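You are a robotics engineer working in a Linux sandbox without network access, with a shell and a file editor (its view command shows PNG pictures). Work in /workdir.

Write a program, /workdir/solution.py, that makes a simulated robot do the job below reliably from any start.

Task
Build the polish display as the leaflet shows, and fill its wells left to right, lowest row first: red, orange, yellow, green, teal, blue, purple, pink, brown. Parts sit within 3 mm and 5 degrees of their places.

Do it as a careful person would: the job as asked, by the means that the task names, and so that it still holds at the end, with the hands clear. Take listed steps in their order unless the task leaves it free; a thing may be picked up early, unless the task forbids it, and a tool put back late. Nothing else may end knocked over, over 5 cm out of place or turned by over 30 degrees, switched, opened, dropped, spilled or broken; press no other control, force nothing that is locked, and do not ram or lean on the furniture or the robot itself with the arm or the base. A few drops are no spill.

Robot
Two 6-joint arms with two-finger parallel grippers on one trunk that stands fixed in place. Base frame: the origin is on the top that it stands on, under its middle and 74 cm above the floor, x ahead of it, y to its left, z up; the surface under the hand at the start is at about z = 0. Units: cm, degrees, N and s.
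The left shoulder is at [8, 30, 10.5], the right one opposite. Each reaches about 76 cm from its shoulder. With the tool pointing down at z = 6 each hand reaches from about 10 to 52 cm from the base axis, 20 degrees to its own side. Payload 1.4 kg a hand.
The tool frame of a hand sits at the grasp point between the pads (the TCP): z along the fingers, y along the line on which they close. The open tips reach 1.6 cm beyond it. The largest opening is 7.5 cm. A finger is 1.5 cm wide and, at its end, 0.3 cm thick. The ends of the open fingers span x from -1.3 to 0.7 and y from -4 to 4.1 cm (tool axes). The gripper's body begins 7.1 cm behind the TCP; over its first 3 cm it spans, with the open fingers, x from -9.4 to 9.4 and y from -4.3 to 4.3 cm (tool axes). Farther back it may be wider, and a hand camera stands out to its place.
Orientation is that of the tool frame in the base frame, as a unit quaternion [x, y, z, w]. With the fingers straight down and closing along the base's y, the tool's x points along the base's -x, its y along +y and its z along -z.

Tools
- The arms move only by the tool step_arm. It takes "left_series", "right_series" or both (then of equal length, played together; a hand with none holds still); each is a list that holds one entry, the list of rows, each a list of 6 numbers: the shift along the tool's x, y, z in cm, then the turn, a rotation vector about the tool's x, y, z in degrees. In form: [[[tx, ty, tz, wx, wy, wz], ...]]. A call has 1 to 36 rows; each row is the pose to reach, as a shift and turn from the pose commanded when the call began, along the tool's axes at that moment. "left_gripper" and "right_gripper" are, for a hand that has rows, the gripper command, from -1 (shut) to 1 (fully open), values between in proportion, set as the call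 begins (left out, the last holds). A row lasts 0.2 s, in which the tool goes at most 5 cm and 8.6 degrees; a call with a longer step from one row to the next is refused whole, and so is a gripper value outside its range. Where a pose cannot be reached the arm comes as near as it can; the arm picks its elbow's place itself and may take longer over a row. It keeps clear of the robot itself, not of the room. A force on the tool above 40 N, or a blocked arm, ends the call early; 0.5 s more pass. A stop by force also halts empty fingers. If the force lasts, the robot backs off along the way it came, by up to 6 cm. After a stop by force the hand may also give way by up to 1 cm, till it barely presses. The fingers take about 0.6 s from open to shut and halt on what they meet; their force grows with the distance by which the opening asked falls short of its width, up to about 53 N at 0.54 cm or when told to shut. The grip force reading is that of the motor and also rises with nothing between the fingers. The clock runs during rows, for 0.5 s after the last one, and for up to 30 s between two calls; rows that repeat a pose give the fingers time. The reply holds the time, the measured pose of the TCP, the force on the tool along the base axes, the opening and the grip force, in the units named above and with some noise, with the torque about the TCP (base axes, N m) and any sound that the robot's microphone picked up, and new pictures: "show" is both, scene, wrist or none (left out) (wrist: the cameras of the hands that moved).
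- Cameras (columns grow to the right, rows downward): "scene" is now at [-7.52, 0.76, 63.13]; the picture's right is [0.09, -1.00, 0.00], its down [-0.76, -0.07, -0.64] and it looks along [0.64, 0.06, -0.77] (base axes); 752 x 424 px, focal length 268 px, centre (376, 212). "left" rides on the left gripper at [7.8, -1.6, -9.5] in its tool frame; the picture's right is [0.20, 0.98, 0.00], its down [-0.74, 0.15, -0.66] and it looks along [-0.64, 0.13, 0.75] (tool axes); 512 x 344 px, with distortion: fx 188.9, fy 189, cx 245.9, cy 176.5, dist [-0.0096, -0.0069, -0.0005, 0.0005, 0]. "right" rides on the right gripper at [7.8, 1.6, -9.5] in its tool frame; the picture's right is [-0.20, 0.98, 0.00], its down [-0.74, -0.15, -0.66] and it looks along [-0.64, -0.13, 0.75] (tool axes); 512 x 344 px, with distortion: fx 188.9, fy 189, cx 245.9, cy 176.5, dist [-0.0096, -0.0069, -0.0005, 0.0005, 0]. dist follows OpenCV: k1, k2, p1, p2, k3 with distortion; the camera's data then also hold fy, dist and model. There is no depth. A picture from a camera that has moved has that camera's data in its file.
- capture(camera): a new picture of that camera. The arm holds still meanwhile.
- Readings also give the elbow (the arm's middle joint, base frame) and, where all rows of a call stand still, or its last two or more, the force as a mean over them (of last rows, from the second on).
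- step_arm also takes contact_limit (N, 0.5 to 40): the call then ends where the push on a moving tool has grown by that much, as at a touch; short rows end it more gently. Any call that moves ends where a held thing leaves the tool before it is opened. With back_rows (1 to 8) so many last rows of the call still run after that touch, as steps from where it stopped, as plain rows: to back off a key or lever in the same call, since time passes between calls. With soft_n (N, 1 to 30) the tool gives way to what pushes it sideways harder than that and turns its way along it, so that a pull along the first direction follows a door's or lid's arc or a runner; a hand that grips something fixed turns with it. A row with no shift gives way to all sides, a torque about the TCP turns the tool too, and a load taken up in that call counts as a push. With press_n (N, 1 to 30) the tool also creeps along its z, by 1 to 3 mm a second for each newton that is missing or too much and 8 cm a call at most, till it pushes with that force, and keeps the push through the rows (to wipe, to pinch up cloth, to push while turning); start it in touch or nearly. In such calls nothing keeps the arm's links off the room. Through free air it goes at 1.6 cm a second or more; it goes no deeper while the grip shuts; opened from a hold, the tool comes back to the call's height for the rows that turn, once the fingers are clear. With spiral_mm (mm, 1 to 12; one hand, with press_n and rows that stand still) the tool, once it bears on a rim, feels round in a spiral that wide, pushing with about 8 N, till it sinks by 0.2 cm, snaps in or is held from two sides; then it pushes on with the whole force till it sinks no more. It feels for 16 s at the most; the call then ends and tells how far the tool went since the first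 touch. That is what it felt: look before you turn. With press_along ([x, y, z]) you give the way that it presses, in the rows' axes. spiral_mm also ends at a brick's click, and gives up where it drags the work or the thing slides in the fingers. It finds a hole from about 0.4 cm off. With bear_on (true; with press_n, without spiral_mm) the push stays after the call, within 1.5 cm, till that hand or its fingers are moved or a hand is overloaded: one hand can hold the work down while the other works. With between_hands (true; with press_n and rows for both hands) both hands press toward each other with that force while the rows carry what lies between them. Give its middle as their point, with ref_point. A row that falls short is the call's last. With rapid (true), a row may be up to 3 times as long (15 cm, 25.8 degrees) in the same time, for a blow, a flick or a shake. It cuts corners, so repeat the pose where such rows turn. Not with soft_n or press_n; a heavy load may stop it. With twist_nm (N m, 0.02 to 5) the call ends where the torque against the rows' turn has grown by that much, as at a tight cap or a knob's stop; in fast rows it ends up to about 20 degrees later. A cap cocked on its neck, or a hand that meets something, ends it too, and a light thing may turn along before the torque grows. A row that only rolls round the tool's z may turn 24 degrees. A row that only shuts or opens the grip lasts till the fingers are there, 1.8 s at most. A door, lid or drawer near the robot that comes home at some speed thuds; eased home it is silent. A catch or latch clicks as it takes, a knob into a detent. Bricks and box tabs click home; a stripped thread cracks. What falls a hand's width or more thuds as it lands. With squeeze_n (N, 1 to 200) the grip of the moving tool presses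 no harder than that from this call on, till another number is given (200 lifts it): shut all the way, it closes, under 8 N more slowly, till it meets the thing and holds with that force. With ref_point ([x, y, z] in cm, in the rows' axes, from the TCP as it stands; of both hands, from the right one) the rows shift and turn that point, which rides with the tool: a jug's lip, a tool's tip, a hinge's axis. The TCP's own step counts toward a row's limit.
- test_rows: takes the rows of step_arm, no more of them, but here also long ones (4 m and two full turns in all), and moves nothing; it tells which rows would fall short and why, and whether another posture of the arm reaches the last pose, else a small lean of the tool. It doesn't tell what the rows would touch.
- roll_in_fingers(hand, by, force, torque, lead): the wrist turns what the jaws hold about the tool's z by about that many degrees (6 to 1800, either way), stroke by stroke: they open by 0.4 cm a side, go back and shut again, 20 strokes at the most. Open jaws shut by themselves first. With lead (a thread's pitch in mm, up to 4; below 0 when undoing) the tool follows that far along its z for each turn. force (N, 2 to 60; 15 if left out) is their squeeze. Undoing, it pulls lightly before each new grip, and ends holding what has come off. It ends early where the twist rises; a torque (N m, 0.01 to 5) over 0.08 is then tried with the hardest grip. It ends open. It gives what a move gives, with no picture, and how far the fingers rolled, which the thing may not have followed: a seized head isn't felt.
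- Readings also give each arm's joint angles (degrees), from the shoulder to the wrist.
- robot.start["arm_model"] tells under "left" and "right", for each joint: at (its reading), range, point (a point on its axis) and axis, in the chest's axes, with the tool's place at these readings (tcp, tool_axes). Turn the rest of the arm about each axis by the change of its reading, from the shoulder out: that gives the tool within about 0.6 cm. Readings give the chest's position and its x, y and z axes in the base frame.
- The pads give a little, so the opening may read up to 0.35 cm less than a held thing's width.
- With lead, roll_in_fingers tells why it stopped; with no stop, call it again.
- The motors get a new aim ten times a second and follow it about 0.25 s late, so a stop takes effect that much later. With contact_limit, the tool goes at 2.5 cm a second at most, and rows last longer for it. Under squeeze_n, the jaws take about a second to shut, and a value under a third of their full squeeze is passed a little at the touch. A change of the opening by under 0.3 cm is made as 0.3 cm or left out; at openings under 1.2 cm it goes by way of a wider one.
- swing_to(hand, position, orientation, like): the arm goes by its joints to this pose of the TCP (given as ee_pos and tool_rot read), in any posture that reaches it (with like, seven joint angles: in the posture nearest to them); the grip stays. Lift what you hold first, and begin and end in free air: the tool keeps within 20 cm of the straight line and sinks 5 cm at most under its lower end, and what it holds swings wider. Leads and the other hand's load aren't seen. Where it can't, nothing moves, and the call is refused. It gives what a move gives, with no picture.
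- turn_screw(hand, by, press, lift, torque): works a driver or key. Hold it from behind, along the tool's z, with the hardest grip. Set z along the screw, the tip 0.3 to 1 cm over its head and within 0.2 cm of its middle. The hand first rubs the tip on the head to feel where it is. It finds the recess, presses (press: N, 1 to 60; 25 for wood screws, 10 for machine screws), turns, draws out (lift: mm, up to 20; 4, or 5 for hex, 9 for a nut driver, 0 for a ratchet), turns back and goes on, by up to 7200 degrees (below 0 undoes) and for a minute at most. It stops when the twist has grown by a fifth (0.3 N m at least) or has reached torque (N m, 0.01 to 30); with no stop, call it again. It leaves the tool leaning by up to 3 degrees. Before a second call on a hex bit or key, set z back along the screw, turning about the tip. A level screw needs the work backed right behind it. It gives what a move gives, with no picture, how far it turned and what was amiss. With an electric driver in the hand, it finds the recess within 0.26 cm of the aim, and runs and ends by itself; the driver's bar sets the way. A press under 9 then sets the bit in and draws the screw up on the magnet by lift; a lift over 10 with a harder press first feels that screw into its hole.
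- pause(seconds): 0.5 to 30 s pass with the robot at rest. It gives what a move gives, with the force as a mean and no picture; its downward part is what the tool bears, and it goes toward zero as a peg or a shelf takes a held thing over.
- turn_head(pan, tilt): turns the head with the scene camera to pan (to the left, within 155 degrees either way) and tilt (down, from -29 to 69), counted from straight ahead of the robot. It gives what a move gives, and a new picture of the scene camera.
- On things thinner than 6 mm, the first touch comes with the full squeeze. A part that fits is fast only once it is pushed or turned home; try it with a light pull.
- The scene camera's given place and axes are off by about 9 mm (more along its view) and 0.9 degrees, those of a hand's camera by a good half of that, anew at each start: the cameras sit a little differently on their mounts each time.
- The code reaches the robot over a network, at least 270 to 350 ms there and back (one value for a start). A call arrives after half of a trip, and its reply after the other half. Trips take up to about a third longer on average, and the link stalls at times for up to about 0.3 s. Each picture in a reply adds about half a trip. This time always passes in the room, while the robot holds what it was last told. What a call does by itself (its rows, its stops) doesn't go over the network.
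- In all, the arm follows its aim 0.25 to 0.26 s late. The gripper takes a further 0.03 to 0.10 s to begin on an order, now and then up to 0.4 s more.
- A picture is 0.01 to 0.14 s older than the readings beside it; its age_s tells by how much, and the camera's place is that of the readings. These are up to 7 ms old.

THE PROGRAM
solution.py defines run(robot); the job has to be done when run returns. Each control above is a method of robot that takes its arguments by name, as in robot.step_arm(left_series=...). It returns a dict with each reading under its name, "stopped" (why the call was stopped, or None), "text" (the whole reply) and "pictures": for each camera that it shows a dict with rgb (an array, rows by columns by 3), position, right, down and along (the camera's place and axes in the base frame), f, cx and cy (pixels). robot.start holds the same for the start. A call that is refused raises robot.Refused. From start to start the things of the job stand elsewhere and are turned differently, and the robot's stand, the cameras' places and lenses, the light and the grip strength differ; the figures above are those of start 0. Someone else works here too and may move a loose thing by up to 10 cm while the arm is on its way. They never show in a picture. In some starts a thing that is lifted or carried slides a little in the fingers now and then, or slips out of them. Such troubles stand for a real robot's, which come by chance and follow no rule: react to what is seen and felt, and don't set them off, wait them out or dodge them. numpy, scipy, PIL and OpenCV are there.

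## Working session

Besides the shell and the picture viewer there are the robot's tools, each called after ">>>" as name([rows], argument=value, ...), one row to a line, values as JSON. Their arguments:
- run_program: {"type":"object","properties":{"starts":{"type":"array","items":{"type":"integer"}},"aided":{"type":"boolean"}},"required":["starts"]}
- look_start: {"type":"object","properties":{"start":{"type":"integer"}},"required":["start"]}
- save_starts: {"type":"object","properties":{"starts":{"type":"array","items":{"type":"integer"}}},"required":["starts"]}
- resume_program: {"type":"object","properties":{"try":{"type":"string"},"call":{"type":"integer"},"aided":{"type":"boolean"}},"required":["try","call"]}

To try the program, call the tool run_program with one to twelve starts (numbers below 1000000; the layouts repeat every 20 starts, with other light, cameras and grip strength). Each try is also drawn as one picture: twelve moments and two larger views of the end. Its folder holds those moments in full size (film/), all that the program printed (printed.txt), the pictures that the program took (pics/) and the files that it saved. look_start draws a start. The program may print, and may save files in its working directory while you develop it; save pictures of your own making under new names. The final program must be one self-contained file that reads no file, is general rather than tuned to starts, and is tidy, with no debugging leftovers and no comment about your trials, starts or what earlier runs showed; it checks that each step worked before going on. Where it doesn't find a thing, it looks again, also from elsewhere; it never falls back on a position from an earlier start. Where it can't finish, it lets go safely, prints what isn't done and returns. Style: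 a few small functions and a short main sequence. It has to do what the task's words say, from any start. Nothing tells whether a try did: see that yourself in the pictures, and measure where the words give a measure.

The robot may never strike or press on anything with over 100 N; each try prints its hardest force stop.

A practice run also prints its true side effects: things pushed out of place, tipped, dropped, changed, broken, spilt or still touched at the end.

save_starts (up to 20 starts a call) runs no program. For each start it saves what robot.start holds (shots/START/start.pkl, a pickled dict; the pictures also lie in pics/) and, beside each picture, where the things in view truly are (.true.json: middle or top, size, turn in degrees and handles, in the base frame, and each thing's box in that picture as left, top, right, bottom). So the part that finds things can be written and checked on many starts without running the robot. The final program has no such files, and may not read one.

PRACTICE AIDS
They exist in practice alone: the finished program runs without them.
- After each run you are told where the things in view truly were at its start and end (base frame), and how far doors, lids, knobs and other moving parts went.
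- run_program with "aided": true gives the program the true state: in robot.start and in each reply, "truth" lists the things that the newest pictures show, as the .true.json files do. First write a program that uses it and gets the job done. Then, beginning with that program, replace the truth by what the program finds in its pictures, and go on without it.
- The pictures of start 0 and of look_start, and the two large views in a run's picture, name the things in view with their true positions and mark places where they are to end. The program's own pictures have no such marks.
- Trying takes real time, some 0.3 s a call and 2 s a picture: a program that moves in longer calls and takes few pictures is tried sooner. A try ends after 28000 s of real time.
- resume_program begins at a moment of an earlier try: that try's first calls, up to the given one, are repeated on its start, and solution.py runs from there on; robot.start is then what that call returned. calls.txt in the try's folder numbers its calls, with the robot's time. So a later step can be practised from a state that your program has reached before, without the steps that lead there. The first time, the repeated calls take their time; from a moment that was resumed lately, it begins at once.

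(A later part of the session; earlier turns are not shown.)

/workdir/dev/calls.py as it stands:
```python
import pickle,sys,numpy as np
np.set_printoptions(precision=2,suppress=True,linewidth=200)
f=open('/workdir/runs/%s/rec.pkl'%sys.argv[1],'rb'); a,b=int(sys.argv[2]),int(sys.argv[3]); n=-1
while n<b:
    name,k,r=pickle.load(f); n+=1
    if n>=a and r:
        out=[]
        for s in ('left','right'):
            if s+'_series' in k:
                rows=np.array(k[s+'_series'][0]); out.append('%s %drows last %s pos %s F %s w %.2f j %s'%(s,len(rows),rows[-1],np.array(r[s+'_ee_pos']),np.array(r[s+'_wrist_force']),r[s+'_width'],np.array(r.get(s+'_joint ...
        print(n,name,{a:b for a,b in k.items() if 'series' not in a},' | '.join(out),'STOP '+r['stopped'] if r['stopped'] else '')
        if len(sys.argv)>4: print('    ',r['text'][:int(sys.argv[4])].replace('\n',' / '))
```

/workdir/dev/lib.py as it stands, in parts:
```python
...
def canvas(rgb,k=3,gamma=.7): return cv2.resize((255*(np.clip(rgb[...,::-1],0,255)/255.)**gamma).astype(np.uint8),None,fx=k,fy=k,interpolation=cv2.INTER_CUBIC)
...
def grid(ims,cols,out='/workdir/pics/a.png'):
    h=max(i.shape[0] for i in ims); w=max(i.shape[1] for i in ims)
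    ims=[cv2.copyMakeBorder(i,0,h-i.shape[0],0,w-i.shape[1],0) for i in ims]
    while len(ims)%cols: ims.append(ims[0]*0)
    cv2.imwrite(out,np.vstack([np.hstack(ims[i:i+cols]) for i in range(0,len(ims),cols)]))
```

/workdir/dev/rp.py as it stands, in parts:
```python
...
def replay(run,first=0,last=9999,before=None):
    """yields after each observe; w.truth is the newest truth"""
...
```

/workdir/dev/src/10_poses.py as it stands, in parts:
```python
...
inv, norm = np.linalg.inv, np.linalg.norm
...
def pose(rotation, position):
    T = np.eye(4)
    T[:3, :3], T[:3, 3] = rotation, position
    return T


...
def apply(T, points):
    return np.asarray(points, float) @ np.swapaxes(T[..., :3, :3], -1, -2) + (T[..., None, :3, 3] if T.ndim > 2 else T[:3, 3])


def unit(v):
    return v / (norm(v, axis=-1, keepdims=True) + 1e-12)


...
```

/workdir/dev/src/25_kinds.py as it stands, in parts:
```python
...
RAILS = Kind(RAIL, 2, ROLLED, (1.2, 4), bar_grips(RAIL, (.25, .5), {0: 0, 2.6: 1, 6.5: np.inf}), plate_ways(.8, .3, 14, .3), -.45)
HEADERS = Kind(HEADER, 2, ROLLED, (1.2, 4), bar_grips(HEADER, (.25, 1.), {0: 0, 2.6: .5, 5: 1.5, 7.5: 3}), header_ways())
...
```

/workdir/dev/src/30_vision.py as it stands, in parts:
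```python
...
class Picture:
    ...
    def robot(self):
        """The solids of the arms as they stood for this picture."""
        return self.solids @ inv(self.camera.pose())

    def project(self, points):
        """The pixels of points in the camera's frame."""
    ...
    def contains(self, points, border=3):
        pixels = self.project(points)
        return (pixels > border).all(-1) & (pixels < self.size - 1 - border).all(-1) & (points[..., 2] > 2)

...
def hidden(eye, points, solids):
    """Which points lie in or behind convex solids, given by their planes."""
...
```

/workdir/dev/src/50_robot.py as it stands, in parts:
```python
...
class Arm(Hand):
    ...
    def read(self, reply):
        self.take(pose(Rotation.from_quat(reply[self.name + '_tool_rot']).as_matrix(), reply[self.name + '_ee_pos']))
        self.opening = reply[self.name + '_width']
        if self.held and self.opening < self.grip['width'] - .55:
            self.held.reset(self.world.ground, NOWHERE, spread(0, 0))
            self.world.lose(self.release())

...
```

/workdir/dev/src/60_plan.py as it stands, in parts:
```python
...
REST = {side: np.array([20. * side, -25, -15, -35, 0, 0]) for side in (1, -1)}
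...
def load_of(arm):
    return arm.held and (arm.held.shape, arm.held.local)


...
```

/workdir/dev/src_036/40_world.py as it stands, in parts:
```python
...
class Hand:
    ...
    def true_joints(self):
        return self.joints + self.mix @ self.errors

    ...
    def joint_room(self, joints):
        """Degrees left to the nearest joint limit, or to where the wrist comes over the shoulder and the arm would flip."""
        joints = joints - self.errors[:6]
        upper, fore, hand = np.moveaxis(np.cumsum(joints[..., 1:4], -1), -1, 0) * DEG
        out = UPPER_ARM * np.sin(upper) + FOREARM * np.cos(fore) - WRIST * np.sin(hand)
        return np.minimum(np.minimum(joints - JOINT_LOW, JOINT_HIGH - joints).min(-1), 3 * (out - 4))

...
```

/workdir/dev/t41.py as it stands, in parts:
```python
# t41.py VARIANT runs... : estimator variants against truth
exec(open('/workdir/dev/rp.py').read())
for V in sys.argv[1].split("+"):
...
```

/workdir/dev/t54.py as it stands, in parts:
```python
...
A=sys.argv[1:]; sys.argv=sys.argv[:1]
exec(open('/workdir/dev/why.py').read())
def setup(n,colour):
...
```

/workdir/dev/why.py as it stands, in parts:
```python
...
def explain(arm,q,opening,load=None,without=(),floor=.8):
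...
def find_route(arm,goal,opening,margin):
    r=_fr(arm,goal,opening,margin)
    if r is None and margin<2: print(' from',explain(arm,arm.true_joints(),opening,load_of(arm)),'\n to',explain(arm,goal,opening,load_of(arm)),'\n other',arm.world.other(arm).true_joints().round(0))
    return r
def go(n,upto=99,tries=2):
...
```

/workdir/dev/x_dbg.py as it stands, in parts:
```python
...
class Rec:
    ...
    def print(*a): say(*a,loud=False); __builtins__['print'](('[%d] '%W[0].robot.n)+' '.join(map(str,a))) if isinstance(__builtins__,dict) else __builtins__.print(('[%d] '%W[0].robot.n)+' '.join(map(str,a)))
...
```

View /workdir/pics/a.png

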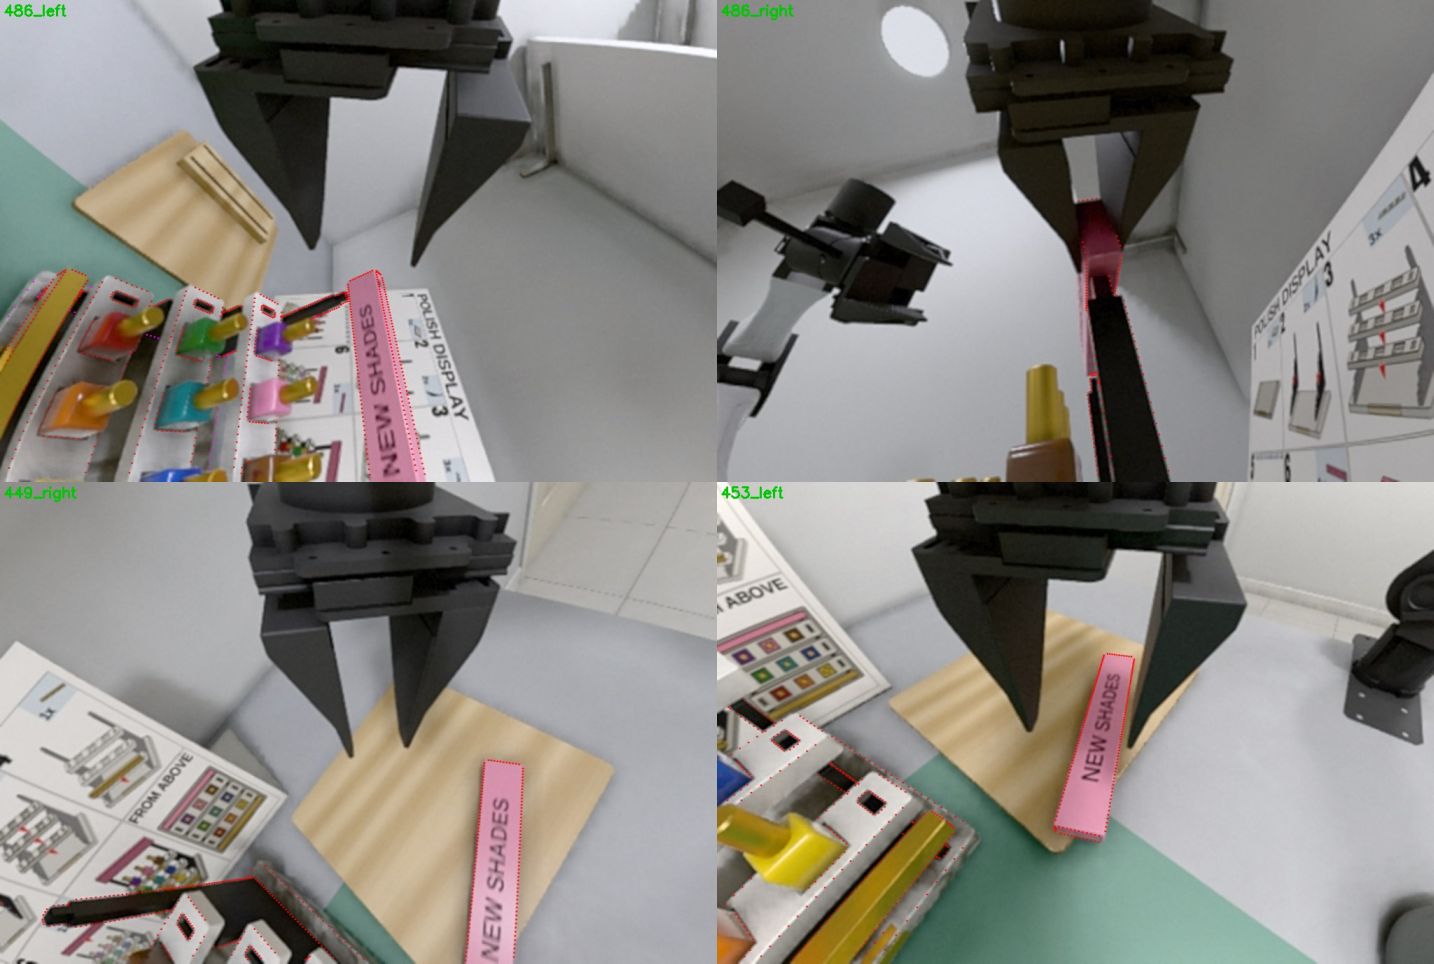

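```bash
cd /workdir; cat > dev/t57.py <<'E'
# crops of the ends of header / rail from the underside and the top, over replays
exec(open('/workdir/dev/rp.py').read())
ims={}
for run in sys.argv[1:]:
    for w,n,t,r in replay(run):
        if t is None or t.kind not in (HEADERS,RAILS): continue
        for key,p in w.pictures.items():
            C=p.camera.pose(); T=t.pose(); h=t.shape.bounds[2,1]
            for face,z,s in (('bot',0,-1),('top',h,1)):
                for y in (-8.8,8.8):
                    P=apply(T,[(0,y,z)]); v=unit(C[:3,3]-P[0]); c=s*v@T[:3,2]; pc=apply(inv(C),P)
                    if c<.3 or not p.contains(pc,25)[0] or hidden(C[:3,3],P,p.robot())[0]: continue
                    u=p.project(pc)[0].round().astype(int); im=canvas(p.rgb[u[1]-20:u[1]+20,u[0]-20:u[0]+20],3)
                    cv2.putText(im,'%s%.1f d%d'%(face,c,norm(pc)),(1,12),0,.4,(0,255,0),1); ims.setdefault((t.name,face),[]).append(im)
out=[]
for k,v in ims.items(): print(k,len(v)); v=[v[i] for i in np.linspace(0,len(v)-1,24).astype(int)]; out+=v
grid(out,12)
E
time python3 dev/t57.py 041_start31 039_start14
```

```text
('rail', 'top') 23
('header', 'top') 8
('header', 'bot') 5
real	1m23.102s
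user	1m20.913s
sys	0m1.171s
```

View /workdir/pics/a.png

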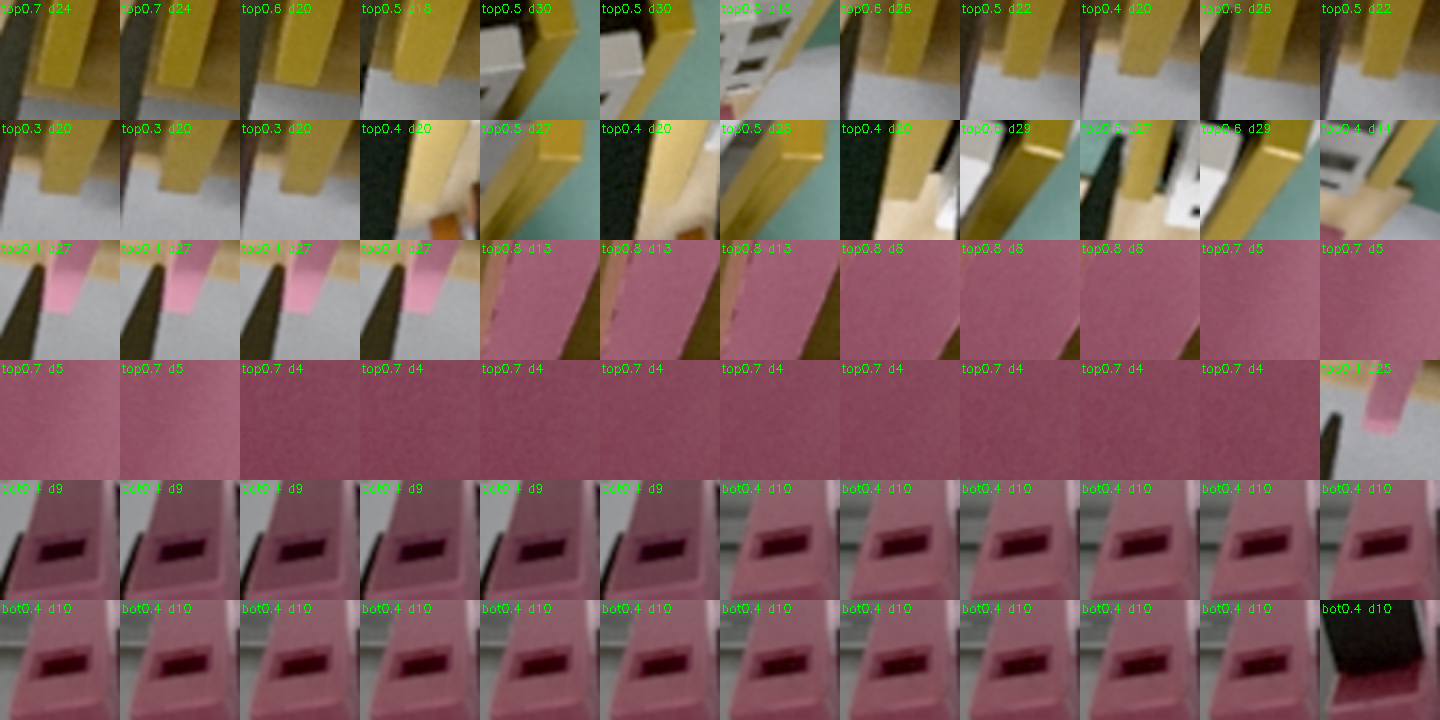

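```bash
cd /workdir && cat > dev/t58.py <<'E'
exec(open('/workdir/dev/rp.py').read())
s=open('/workdir/dev/why.py').read(); exec(s[s.index('BN='):s.index('def go(')])
for w,n,t,r in replay(sys.argv[1],0,int(sys.argv[2])): pass
for a in w.arms:
    print(a.name,explain(a,a.true_joints(),a.opening,load_of(a)),a.joint_room(a.true_joints()),a.opening)
    if not a.held:
        for m in (2.5,1.2): t0=time.time(); r=find_route(a,REST[a.side],a.opening,m); print(m,r and np.round(r),time.time()-t0)
E
python3 dev/t58.py 041_start26 34; python3 dev/calls.py 041_start26 17 21
```

```text
left (array([-34., -14.,  22., -39.,  26.,  25.]), [(2.76, 'load', 'foot1'), (3.0, 'cam', 'blue bottle13'), (3.0, 'cam', 'brown bottle16')]) 49.2326775434543 0.73
right (array([-49., -21.,  19.,   5.,   7.,  79.]), [(1.43, 'upper', 'brown bottle16'), (3.0, 'cam', 'blue bottle13'), (3.0, 'cam', 'brown bottle16')]) 9.112440187350662 7.49
2.5 None 1.1905524730682373
 from (array([-49., -21.,  19.,   5.,   7.,  79.]), [(1.43, 'upper', 'brown bottle16'), (3.0, 'cam', 'blue bottle13'), (3.0, 'cam', 'brown bottle16')]) 
 to (array([-20., -25., -15., -35.,   0.,   0.]), [(1.38, 'upper', 'brown bottle16'), (3.0, 'cam', 'blue bottle13'), (3.0, 'cam', 'brown bottle16')]) 
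 other [-34. -14.  22. -39.  26.  25.]
1.2 None 1.1034002304077148
17 step_arm {} right 8rows last [  2.59   7.2   -0.87 -17.27   0.35  30.06] pos [ 22.52 -35.41  14.93] F [ 1.3 -0.7 -0.6] w 7.49 j [-37. -12.   0. 112.  83.  76.  24.] 
18 step_arm {'show': 'wrist'} right 2rows last [0. 0. 0. 0. 0. 0.] pos [ 22.51 -35.43  14.92] F [ 0.7 -0.5  0.8] w 7.49 j [-37. -12.   0. 112.  83.  76.  24.] 
19 step_arm {} right 17rows last [-10.81  -5.12 -16.14  14.61 -41.44 -54.37] pos [ 21.73 -50.61  27.94] F [-1.   1.  -3.2] w 7.49 j [-52. -18.   0.  88.  75.  81. -40.] 
20 step_arm {} right 12rows last [ 14.61   9.09   7.38 -30.22  20.94 -34.17] pos [ 15.16 -43.96  11.78] F [ 0.9 -2.8  2.7] w 7.49 j [-48. -21.   0. 123.  79.  84. -76.] 
21 step_arm {'show': 'wrist'} right 2rows last [0. 0. 0. 0. 0. 0.] pos [ 15.17 -43.95  11.77] F [ 0.2 -0.7 -1.1] w 7.49 j [-48. -21.   0. 123.  79.  84. -76.] 
```

```bash
cd /workdir && wc -l dev/src/* && ls
```

```text
  124 dev/src/10_poses.py
  150 dev/src/20_shapes.py
  106 dev/src/25_kinds.py
  206 dev/src/30_vision.py
  204 dev/src/40_world.py
  234 dev/src/50_robot.py
  161 dev/src/60_plan.py
  144 dev/src/65_grips.py
  209 dev/src/70_skills.py
  180 dev/src/80_search.py
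   63 dev/src/90_main.py
 1781 total
dev
pics
runs
shots
solution.py
start0
state_026_start7_490.pkl
state_026_start9_451.pkl
tab.py
```

```bash
cd /workdir/dev/src && cat 10_poses* 20_shapes* 25_kinds*
```

```text
"""Builds the polish display and fills its wells.

Every part is followed in the pictures by its edges, in one Kalman filter that also learns where the
arms and cameras truly are. Grips, views and paths are planned against that model of the table.
Lengths are in cm. A part's frame lies at the middle of its underside, with x to the back, y to the
left and z up as it sits in the finished display.
"""
import itertools
from functools import lru_cache

import cv2
import numpy as np
from scipy.spatial import ConvexHull
from scipy.spatial.transform import Rotation

inv, norm = np.linalg.inv, np.linalg.norm
X, Y, Z = np.eye(3)
DEG = np.pi / 180
RANDOM = np.random.default_rng(0)


# ---------------------------------------------------------------- poses

def pose(rotation, position):
    T = np.eye(4)
    T[:3, :3], T[:3, 3] = rotation, position
    return T


def shift(x=0., y=0., z=0.):
    """The pose of a shift; arrays give an array of poses."""
    T = np.zeros(np.broadcast(x, y, z).shape + (4, 4)) + np.eye(4)
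    T[..., 0, 3], T[..., 1, 3], T[..., 2, 3] = x, y, z
    return T


def turn(axis, degrees):
    """The turn about a unit axis; an array of angles gives an array of poses."""
    a = np.asarray(degrees, float)[..., None, None] * DEG
    K = np.zeros((4, 4))
    K[:3, :3] = np.cross(np.eye(3), axis)
    return np.eye(4) + np.sin(a) * K + (1 - np.cos(a)) * (K @ K)


def about(point, T):
    """The motion T, with its turn taken about the point."""
    return shift(*point) @ T @ shift(*-np.asarray(point, float))


def to_pose(step):
    """The pose of a step: a shift and a rotation vector in radians."""
    return pose(cv2.Rodrigues(np.array(step[3:], float))[0], step[:3])


def to_step(T):
    return np.r_[T[:3, 3], Rotation.from_matrix(T[:3, :3]).as_rotvec()]


def adjoint(T):
    R = T[:3, :3]
    return np.block([[R, np.cross(T[:3, 3], R.T).T], [np.zeros((3, 3)), R]])


def apply(T, points):
    return np.asarray(points, float) @ np.swapaxes(T[..., :3, :3], -1, -2) + (T[..., None, :3, 3] if T.ndim > 2 else T[:3, 3])


def unit(v):
    return v / (norm(v, axis=-1, keepdims=True) + 1e-12)


def gap(A, B):
    """How far apart two poses are, in cm and in degrees."""
    step = to_step(inv(A) @ B)
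    return norm(step[:3]), norm(step[3:]) / DEG


def between(A, B, cm=1., degrees=3.):
    """Poses on the straight way from A to B, without A, in steps no longer than given."""
    step = to_step(inv(A) @ B)
    n = int(max(norm(step[:3]) / cm, norm(step[3:]) / DEG / degrees)) + 1
    return [A @ to_pose(step * i / n) for i in range(1, n + 1)]


def spread(cm, degrees):
    """Six standard deviations of a pose, each given once or for x, y and z."""
    return np.r_[np.ones(3) * cm, np.ones(3) * degrees * DEG]


# ---------------------------------------------------------------- the arms' build

DOWN = turn(Y, 180)
UPPER_ARM, FOREARM, WRIST = 26.4, 25.23, 7.39
LINKS = (shift(6, 0, 10.5), shift(x=2), shift(z=UPPER_ARM), shift(x=FOREARM), shift(z=-WRIST), shift())
AXES = (Z, Y, Y, Y, X, Z)
TOOL = DOWN @ shift(4.4, 0, 16.64)
JOINT_LOW = np.array([-130, -80, -72, -164.2, -88, -118])
JOINT_HIGH = np.array([130, 118, 71.2, 11.7, 88, 118])
SHOULDER_Y = 30.


def chain(joints, side):
    """The frames of the six links and of the tool; side is 1 for the left arm and -1 for the right."""
    frames = [shift(y=side * SHOULDER_Y)]
    for i, (link, axis) in enumerate(zip(LINKS, AXES)):
        frames.append(frames[-1] @ link @ turn(axis, joints[..., i]))
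    return frames[1:] + [frames[-1] @ TOOL]


def solve_joints(tool, side):
    """The joint angles of a tool pose or an array of them; the arm is straight where it is out of reach."""
    wrist = tool @ inv(TOOL)
    x, y, z = np.moveaxis(wrist[..., :3, 3] - (6, side * SHOULDER_Y, 10.5), -1, 0)
    heading = np.arctan2(y, x)
    M = turn(Z, -heading / DEG) @ wrist
    lean = np.arctan2(M[..., 0, 2], M[..., 2, 2])
    x, z = np.hypot(x, y) - 2 + WRIST * np.sin(lean), z + WRIST * np.cos(lean)
    bend = np.arccos(np.clip((x * x + z * z - UPPER_ARM ** 2 - FOREARM ** 2) / (2 * UPPER_ARM * FOREARM), -1, 1))
    shoulder = np.arctan2(x, z) - np.arctan2(FOREARM * np.sin(bend), UPPER_ARM + FOREARM * np.cos(bend))
    elbow = bend - np.pi / 2
    return np.stack([heading, shoulder, elbow, lean - shoulder - elbow, -np.arcsin(np.clip(M[..., 1, 2], -1, 1)),
                     np.arctan2(M[..., 1, 0], M[..., 1, 1])], -1) / DEG


# ---------------------------------------------------------------- shapes

def box(x, y, z):
    """A box from its three ranges; a single number is a size about zero."""
    return np.array([(-r / 2, r / 2) if np.isscalar(r) else r for r in (x, y, z)], float)


def corners(b):
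    return np.array(list(itertools.product(*b)))


def planes(points):
    """The six faces of a box or wedge with these corners, as rows (normal, offset)."""
    return np.unique(ConvexHull(points).equations.round(4), axis=0)


def spaced(low, high, step):
    return np.linspace(low, high, max(2, int(np.ceil((high - low) / step)) + 1))


def skin(boxes, step=.8):
    """Points all over the faces of boxes."""
    grids = [np.stack(np.meshgrid(*(spaced(*r, step) for r in b), indexing='ij'), -1).reshape(-1, 3) for b in boxes]
    return np.vstack([g[((g == b[:, 0]) | (g == b[:, 1])).any(1)] for g, b in zip(grids, boxes)])


def edge(a, b, face1, face2, radius=0., tone=0, rim=0, gloss=0., step=.3):
    """Points along an edge, as rows: place, direction, the normals of its two faces, its rounding, the index of
    the tone that it bounds, whether it is a rim (seen on face 1, which is lighter than what lies toward face 2) or
    shows only as an outline, and the sine of the angle under which its faces only mirror their surroundings."""
    a, b = np.array(a, float), np.array(b, float)
    n = max(2, round(norm(b - a) / step))
    places = a + (b - a) * ((np.arange(n)[:, None] + 1) / (n + 1))
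    return np.c_[places, np.tile(np.r_[unit(b - a), face1, face2, radius, tone, rim, gloss], (n, 1))]


def outline(boxes, radius=0., gloss=0., step=.3):
    """The outer edges of boxes that touch each other."""
    rows = []
    for b in boxes:
        for k, s, t in itertools.product(range(3), (0, 1), (0, 1)):
            i, j = (k + 1) % 3, (k + 2) % 3
            ends = np.zeros((2, 3))
            ends[:, k] = b[k] + (radius, -radius)
            ends[:, i], ends[:, j] = b[i, s] - (2 * s - 1) * radius, b[j, t] - (2 * t - 1) * radius
            e = edge(*ends, np.eye(3)[i] * (2 * s - 1), np.eye(3)[j] * (2 * t - 1), radius, gloss=gloss, step=step)
            touching = sum(((e[:, :3] > o[:, 0] - .1) & (e[:, :3] < o[:, 1] + .1)).all(1) for o in boxes)
            rows.append(e[touching == 1])
    return np.vstack(rows)


def rim(x, y, length, width, z, hole, inset=0., step=.3):
    """The edges of a rectangle on a light top: the top's own border, or that of a darker hole in it."""
    rows = []
    for out, reach, along, half in ((X, length / 2, Y, width / 2), (Y, width / 2, X, length / 2)):
        for s in (-1, 1):
            middle, run = (x, y, z) + s * reach * out, (half - inset) * along
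            rows.append(edge(middle - run, middle + run, Z, -s * out if hole else s * out, rim=1, step=step))
    return np.vstack(rows)


def cylinder(radius, low, high, tone):
    """The outline of an upright cylinder and of its top."""
    rows = [edge((0, 0, low), (0, 0, high), a, b, radius, tone) for a, b in ((X, Y), (Y, -X), (-X, -Y), (-Y, X))]
    for out in turn(Z, np.arange(0, 360, 20))[:, :3, 0]:
        rows.append([np.r_[radius * out + high * Z, np.cross(Z, out), Z, out, 0, tone, 0, 0]])
    return np.vstack(rows)


class Shape:
    def __init__(self, boxes, edges):
        self.boxes, self.edges = np.array(boxes), np.vstack(edges)
        self.planes = np.array([planes(corners(b)) for b in boxes])
        self.balls = np.pad(skin(boxes), ((0, 0), (0, 1)))
        self.bounds = np.c_[self.boxes[..., 0].min(0), self.boxes[..., 1].max(0)]
        self.middle = self.bounds.mean(1)


SLOT_Y, SLOT_FLOOR, FOOT_TOP, TRAY_TOP = 8.8, .5, 1.8, .8
WELL_FLOOR, SHELF_TOP, BOTTLE_SHOULDER = .6, 1.6, 3.4
WELL_Y = (5.2, 0., -5.2)
# The steps of a panel from front to back: their ends and height, and the middle, length and top of the tab on each.
STEPS = ((-9.2, -7.4, 2.1, -8.4, .8, 3.4), (-7.4, -2.4, 3.5, -4.9, 2., 4.8), (-2.4, 2.6, 7., .1, 2., 8.3),
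         (2.6, 7.6, 10.5, 5.1, 2., 11.8), (7.6, 9.2, 18.8, 8.4, .8, 20.1))
PANEL_BOXES = [b for front, back, height, x, length, top in STEPS for b in (
    box((front, back), .8, (0, height)), box((x - length / 2, x + length / 2), .8, (height, top)))]
BOTTLE_BODY, BOTTLE_CAP = box(2.6, 2.6, (0, BOTTLE_SHOULDER)), box(1.4, 1.4, (BOTTLE_SHOULDER, 6.4))
POLE, RACK = box((-9, 2.5), 7, (0, 70)), box(21, 5.6, (-1, 1.8))
WALLS = box((35, 99), 300, 200), box(300, (57, 99), 200)  # behind and to the left of the foot's middle

FOOT = Shape([box(20, 22, (0, FOOT_TOP))],
             [rim(0, 0, 20, 22, FOOT_TOP, False, .6, .8), edge((-9.24, -4.5, FOOT_TOP), (-9.24, 4.5, FOOT_TOP), Z, -X, rim=1, step=.6)]
             + [rim(0, y, 18.44, .84, FOOT_TOP, True, step=.4) for y in (-SLOT_Y, SLOT_Y)])
LEAFLET = Shape([box(30, 43, (-.4, 0))], [rim(0, 0, 30, 43, 0, False, .6, 1.)])
PANEL = Shape(PANEL_BOXES, [outline(PANEL_BOXES, gloss=.25)])
SHELF = Shape([box(4.2, 20.6, (0, SHELF_TOP))],
              [rim(0, 0, 4.2, 20.6, SHELF_TOP, False, .3, .5)] + [rim(0, y, 2.68, 2.68, SHELF_TOP, True, step=.4) for y in WELL_Y]
              + [rim(0, y, 2.06, .86, SHELF_TOP, True) for y in (-SLOT_Y, SLOT_Y)])
RAIL = Shape([box(1.6, 20.6, (0, 1.8))], [outline([box(1.6, 20.6, (0, 1.8))], .08, .1)])
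HEADER = Shape([box(1.6, 20.6, (0, 3.6))], [outline([box(1.6, 20.6, (0, 3.6))], .08, .3)])
BOTTLE = Shape([BOTTLE_BODY, BOTTLE_CAP], [outline([BOTTLE_BODY], .33, .36, .2), cylinder(.7, BOTTLE_SHOULDER + .3, 6.4, 1)])

# The finger on the tool's +y side, with its inner face at y = 0: its sections from tip to root, each as z, the
# far and the near x, and the inner and the outer y; and the line that its camera sees around it.
FINGER_SECTIONS = np.array([(1.55, -.6, .6, 0, .27), (-1.2, -3.3, .6, 0, .75), (-5, -8, .7, .3, 2.4), (-7.1, -9.4, .7, .3, 2.4)])
FINGER_LINE = np.array([(-3.27, .1, -1.5), (-.6, 0, 1.55), (.6, 0, 1.52), (.6, .27, 1.52), (.6, .75, -1.17), (.6, 2, -4.2)])
FULL_OPENING = 7.5


def finger_edges(opening):
    """The outline of both fingers, in the form that seen_edges() gives."""
    inward = ((1, 1, -1), (0, 1, -1), -Z, -Y, -Y)
    rows = np.vstack([edge(a, b, way, (0, 1, 0), step=.2)[:, :11] for a, b, way in zip(FINGER_LINE, FINGER_LINE[1:], inward)])
    rows[:, 1] += opening / 2
    return np.vstack([rows, rows * np.r_[np.tile((1, -1, 1), 3), 1, 1]])


class Body:
    """A moving part of the robot: solids that hide and block, and balls (middle, radius) that may bump."""

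    def __init__(self, solids, balls):
        self.planes, self.balls = np.array([planes(points) for points in solids]), np.array(balls, float)


def finger(side):
    def section(z, far, near, inner, outer, step):
        return [(x, side * y, z, 0) for x in spaced(far, near, step) for y in spaced(inner, outer, step)]
    pairs = list(zip(FINGER_SECTIONS, FINGER_SECTIONS[1:]))
    return Body([np.array(section(*a, 99) + section(*b, 99))[:, :3] for a, b in pairs],
                [ball for a, b in pairs for cut in np.linspace(a, b, 4) for ball in section(*cut, .8 if a[0] > 0 else 1.3)])


def rods(*specs):
    """A body of rods, each given by its two ends and its radius."""
    return Body([corners(np.c_[np.minimum(a, b) - r, np.maximum(a, b) + r]) for a, b, r in specs],
                [(*p, r) for a, b, r in specs for p in np.linspace(a, b, int(1.5 * norm(np.subtract(b, a)) / r) + 1)])


FINGERS = {1: finger(1), -1: finger(-1)}
PALM_BOX = box((-9.4, .7), 9.4, (-10, -6.1))
PALM = Body([corners(PALM_BOX)], np.pad(skin([PALM_BOX], 1.3), ((0, 0), (0, 1)), constant_values=.4))
CAMERA_MOUNT = {s: pose(Rotation.from_matrix([(.2025 * s, -.7391, -.6424), (.9793, .1525 * s, .1333 * s), (0, -.656, .7547)]).as_matrix(),
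                        (7.78, -1.615 * s, -9.5)) for s in (1, -1)}
CAMERA_BODY = {s: rods(((8.7, -1.8 * s, -10.5), (8.7, -1.8 * s, -10.5), 2.1), ((0, -s, -11.7), (7, -s, -11.7), 1.2)) for s in (1, -1)}
CAMERA_SOLIDS = (7, 8)  # their places among all solids of an arm
# The links, by the index of their frame in chain().
LINK_BODIES = {0: rods(((0, 0, -7), (0, 0, 0), 5.5)), 1: rods(((0, 0, 2), (0, 0, UPPER_ARM), 4.5)), 2: rods(((0, 0, .7), (FOREARM, 0, .7), 4.2)),
               3: rods(((4, 0, -WRIST), (7, 0, -WRIST), 3.6)), 5: rods(((0, 0, 1), (0, 0, -5), 3.2))}


# ---------------------------------------------------------------- how each kind of part is held and put in

# The tool's pose in the part, the width between the pads, whether the pads lie on flat faces, and the cost of
# the grip for carrying the part and for putting it in.
GRIP = np.dtype([('pose', float, (4, 4)), ('width', float), ('flat', bool), ('carrying', float), ('inserting', float)])
PAD = np.array([(x, 0, z) for z in np.arange(-1.1, 1.5, .25) for x in np.arange(z - 2.05, .6, .25)])


def hand_bodies(tool, opening, side):
    """The parts of a hand with their poses."""
    return [(FINGERS[s], tool @ shift(y=s * opening / 2)) for s in (1, -1)] + [(PALM, tool), (CAMERA_BODY[side], tool)]


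def pinches(boxes, axis, width, spots, depths, flat=True):
    """Grips from all round a closing axis, with the finger tips some depth beyond a spot (x, y, z, cost of inserting)."""
    across = pose(Rotation.align_vectors([axis], [Y])[0].as_matrix(), 0)
    rows = []
    for spot, depth, roll, angle in itertools.product(spots, depths, (0, 180), range(0, 360, 15)):
        T = shift(*spot[:3]) @ across @ turn(Y, angle) @ turn(Z, roll) @ shift(z=depth - 1.55)
        pad = apply(T, PAD)
        area = .0625 * np.any([((pad > b[:, 0]) & (pad < b[:, 1])).all(1) for b in boxes], axis=0).sum()
        if area > 1.3:
            weakness = 3 / area + (0 if flat else .5)
            rows.append((T, width, flat, weakness + .05 * norm(spot[:2]), weakness + spot[3] + 3 * (1 + T[2, 2])))
    return np.array(rows, GRIP)


def keyed(lead, keys):
    """A way into a seat through keys: a shift, tilts about x and y at the leading point, and a turn about z."""
    x, y, z, about_x, about_y, about_z = np.transpose(keys)
    return shift(x, y, z) @ turn(Z, about_z) @ about(lead, turn(X, about_x) @ turn(Y, about_y))


def panel_ways():
    """A rear corner dips into the slot and is pushed to its side and its end; then the panel is righted."""
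    return [keyed((9.2, -.4 * s, 0), [
        (-.5, .35 * s, 2.7, 7 * s, 4, 0), (-.5, .35 * s, .9, 7 * s, 4, 0), (-.5, -s, .7, 7 * s, 4, 0), (-.5, 0, .2, 0, 4, 0),
        (.6, 0, .2, 0, 4, 0), (.5, 0, -.2, 0, -.5, 0), (0, 0, -.4, 0, 0, 0)]) for s in (1, -1)]


def plate_ways(tab, inset, tilt, end):
    """Tilted, the plate lands on the tabs' front edges and is swept sideways till they catch; it is pushed back
    against them, with a waggle that brings both ends home, and levelled."""
    return [keyed((-tab / 2, 0, 0), [
        (-inset, 0, 2.8, 0, -tilt, 0), (-inset, 0, 1.05, 0, -tilt, 0), (-inset, .6, 1, 0, -tilt, 0), (-inset, -.6, .9, 0, -tilt, 0),
        (-inset, .4, .8, 0, -tilt, 0), (-inset, 0, .8, 0, -tilt, 0), (.5, 0, .7, 0, -tilt, .7), (.5, 0, .6, 0, -tilt, -.7),
        (.4, 0, .4, 0, -2, 0), (0, 0, end, 0, -1.5, 0)])]


def header_ways():
    """The posts sway, so the ends go in one by one: the first dips over its tab and is pushed against the tab's corner;
    then the second is led round over its tab till it drops."""
    return [keyed((-.4, 9.2 * s, 0), np.array([
        (-.3, .3, 2.6, -12, -12, 0), (-.3, .45, .8, -12, -12, 0), (.5, -1.1, .6, -12, -12, 0), (.4, -.7, .4, -5, 0, 0),
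        (-.2, .2, 0, -4.5, 0, -1.3), (-.25, 1.4, 0, -4.5, -3, -1.6), (-.3, 1.4, 0, -.6, -3, -2), (.3, 1.4, 0, -.6, -3, 2),
        (.2, -.6, 0, -.6, -3, 1.4), (-.2, -.6, 0, -.6, -3, -1.4), (0, .3, 0, -.6, 0, 0), (0, .2, -.3, .6, 0, 0)]) * (1, s, 1, s, 1, s))
        for s in (1, -1)]


def bottle_ways():
    """Tilted, a corner dips into the well and is pushed into the well's corner; then the bottle is righted and
    turned to and fro till it sinks."""
    return [keyed((1.3 * a, 1.3 * b, 0), [
        (-.35 * a, -.35 * b, 2.3, -7 * b, 7 * a, 0), (-.35 * a, -.35 * b, .6, -7 * b, 7 * a, 0), (.4 * a, .6 * b, .4, -7 * b, 7 * a, 0),
        (.4 * a, .6 * b, .2, 0, 0, 0), (0, 0, 0, 0, 0, 0), (0, 0, -.1, 0, 0, 6), (0, 0, -.2, 0, 0, -6), (0, 0, -.2, 0, 0, 0)])
        for a in (1, -1) for b in (1, -1)]


class Kind:
    """A kind of part: the turns that leave it the same, the ways it can lie and how far it may slant from them, its
    grips, its ways into a seat, and the room that the hand needs there."""

    def __init__(self, shape, turns, rests, slant, grips=(), ways=(), room=.1):
        self.shape, self.slant, self.room, self.loose = shape, slant, room, bool(grips)
        self.ways = np.array([way @ turn(Z, 360 * k / turns) for way in ways for k in range(turns)])
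        self.span = 360 / turns
        # The keys that the part truly reaches; at the others it is stopped short.
        self.stops = [k for k, key in enumerate(ways[0]) if k == 1 or not key[:2, 3].any()] if ways else []
        self.rests = [shift(z=-apply(T, shape.balls[:, :3])[:, 2].min()) @ T @ shift(*-shape.middle * (1, 1, 0)) for T in rests]
        self.grips = np.concatenate(grips) if grips else None


def bar_grips(shape, depths, costs):
    """Grips across and over a bar; costs are those of inserting it from places along it."""
    (_, width), _, (_, height) = shape.bounds
    spots = [(0, y, height / 2, cost) for place, cost in costs.items() for y in {place, -place}]
    return [pinches(shape.boxes, X, 2 * width, spots, depths), pinches(shape.boxes, Z, height, spots, (.25, .55))]


UPRIGHT = np.eye(4)
ROLLED = [UPRIGHT, turn(Y, 90), turn(Y, -90), turn(Y, 180)]
LEAFLETS = Kind(LEAFLET, 1, [turn(Y, -60)], (1, 3))
FEET = Kind(FOOT, 1, [UPRIGHT], (.2, .2))
PANELS = Kind(PANEL, 1, [UPRIGHT, turn(X, 90), turn(X, -90)], (1.5, .5),
              [pinches(PANEL_BOXES, Y, .8, [(3.6, 0, 6.3, 0), (5, 0, 7.5, .5), (-4.5, 0, 1.8, np.inf), (8.4, 0, 14, np.inf)], (1.55,)),
               pinches(PANEL_BOXES, X, 1.6, [(8.4, 0, 12.8, np.inf), (8.4, 0, 14.5, np.inf)], (.25, .55))], panel_ways())
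SHELVES = Kind(SHELF, 2, ROLLED, (1.2, 4), bar_grips(SHELF, (.25, .45), {0: 0, 2.6: 1, 6.5: np.inf}), plate_ways(2, .5, 8, -.2))
RAILS = Kind(RAIL, 2, ROLLED, (1.2, 4), bar_grips(RAIL, (.25, .5), {0: 0, 2.6: 1, 6.5: np.inf}), plate_ways(.8, .3, 14, .3), -.45)
HEADERS = Kind(HEADER, 2, ROLLED, (1.2, 4), bar_grips(HEADER, (.25, 1.), {0: 0, 2.6: .5, 5: 1.5, 7.5: 3}), header_ways())
BOTTLES = Kind(BOTTLE, 4, [UPRIGHT, turn(Y, 90)], (.7, .7),
               [pinches([BOTTLE_BODY], axis, 2.6, [(0, 0, 2.4, 0), (0, 0, 1.5, .5)], (0, .4, .9)) for axis in (X, Y)]
               + [pinches([BOTTLE_CAP], axis, 1.4, [(0, 0, 4.9, 1.5)], (.8, 1.3), False) for axis in turn(Z, np.arange(0, 180, 22.5))[:, :3, 0]]
               + [pinches([box(1.4, 1.4, (0, 6.4))], Z, 6.4, [(0, 0, 3.2, np.inf)], (.5, .8))],
               bottle_ways())
```

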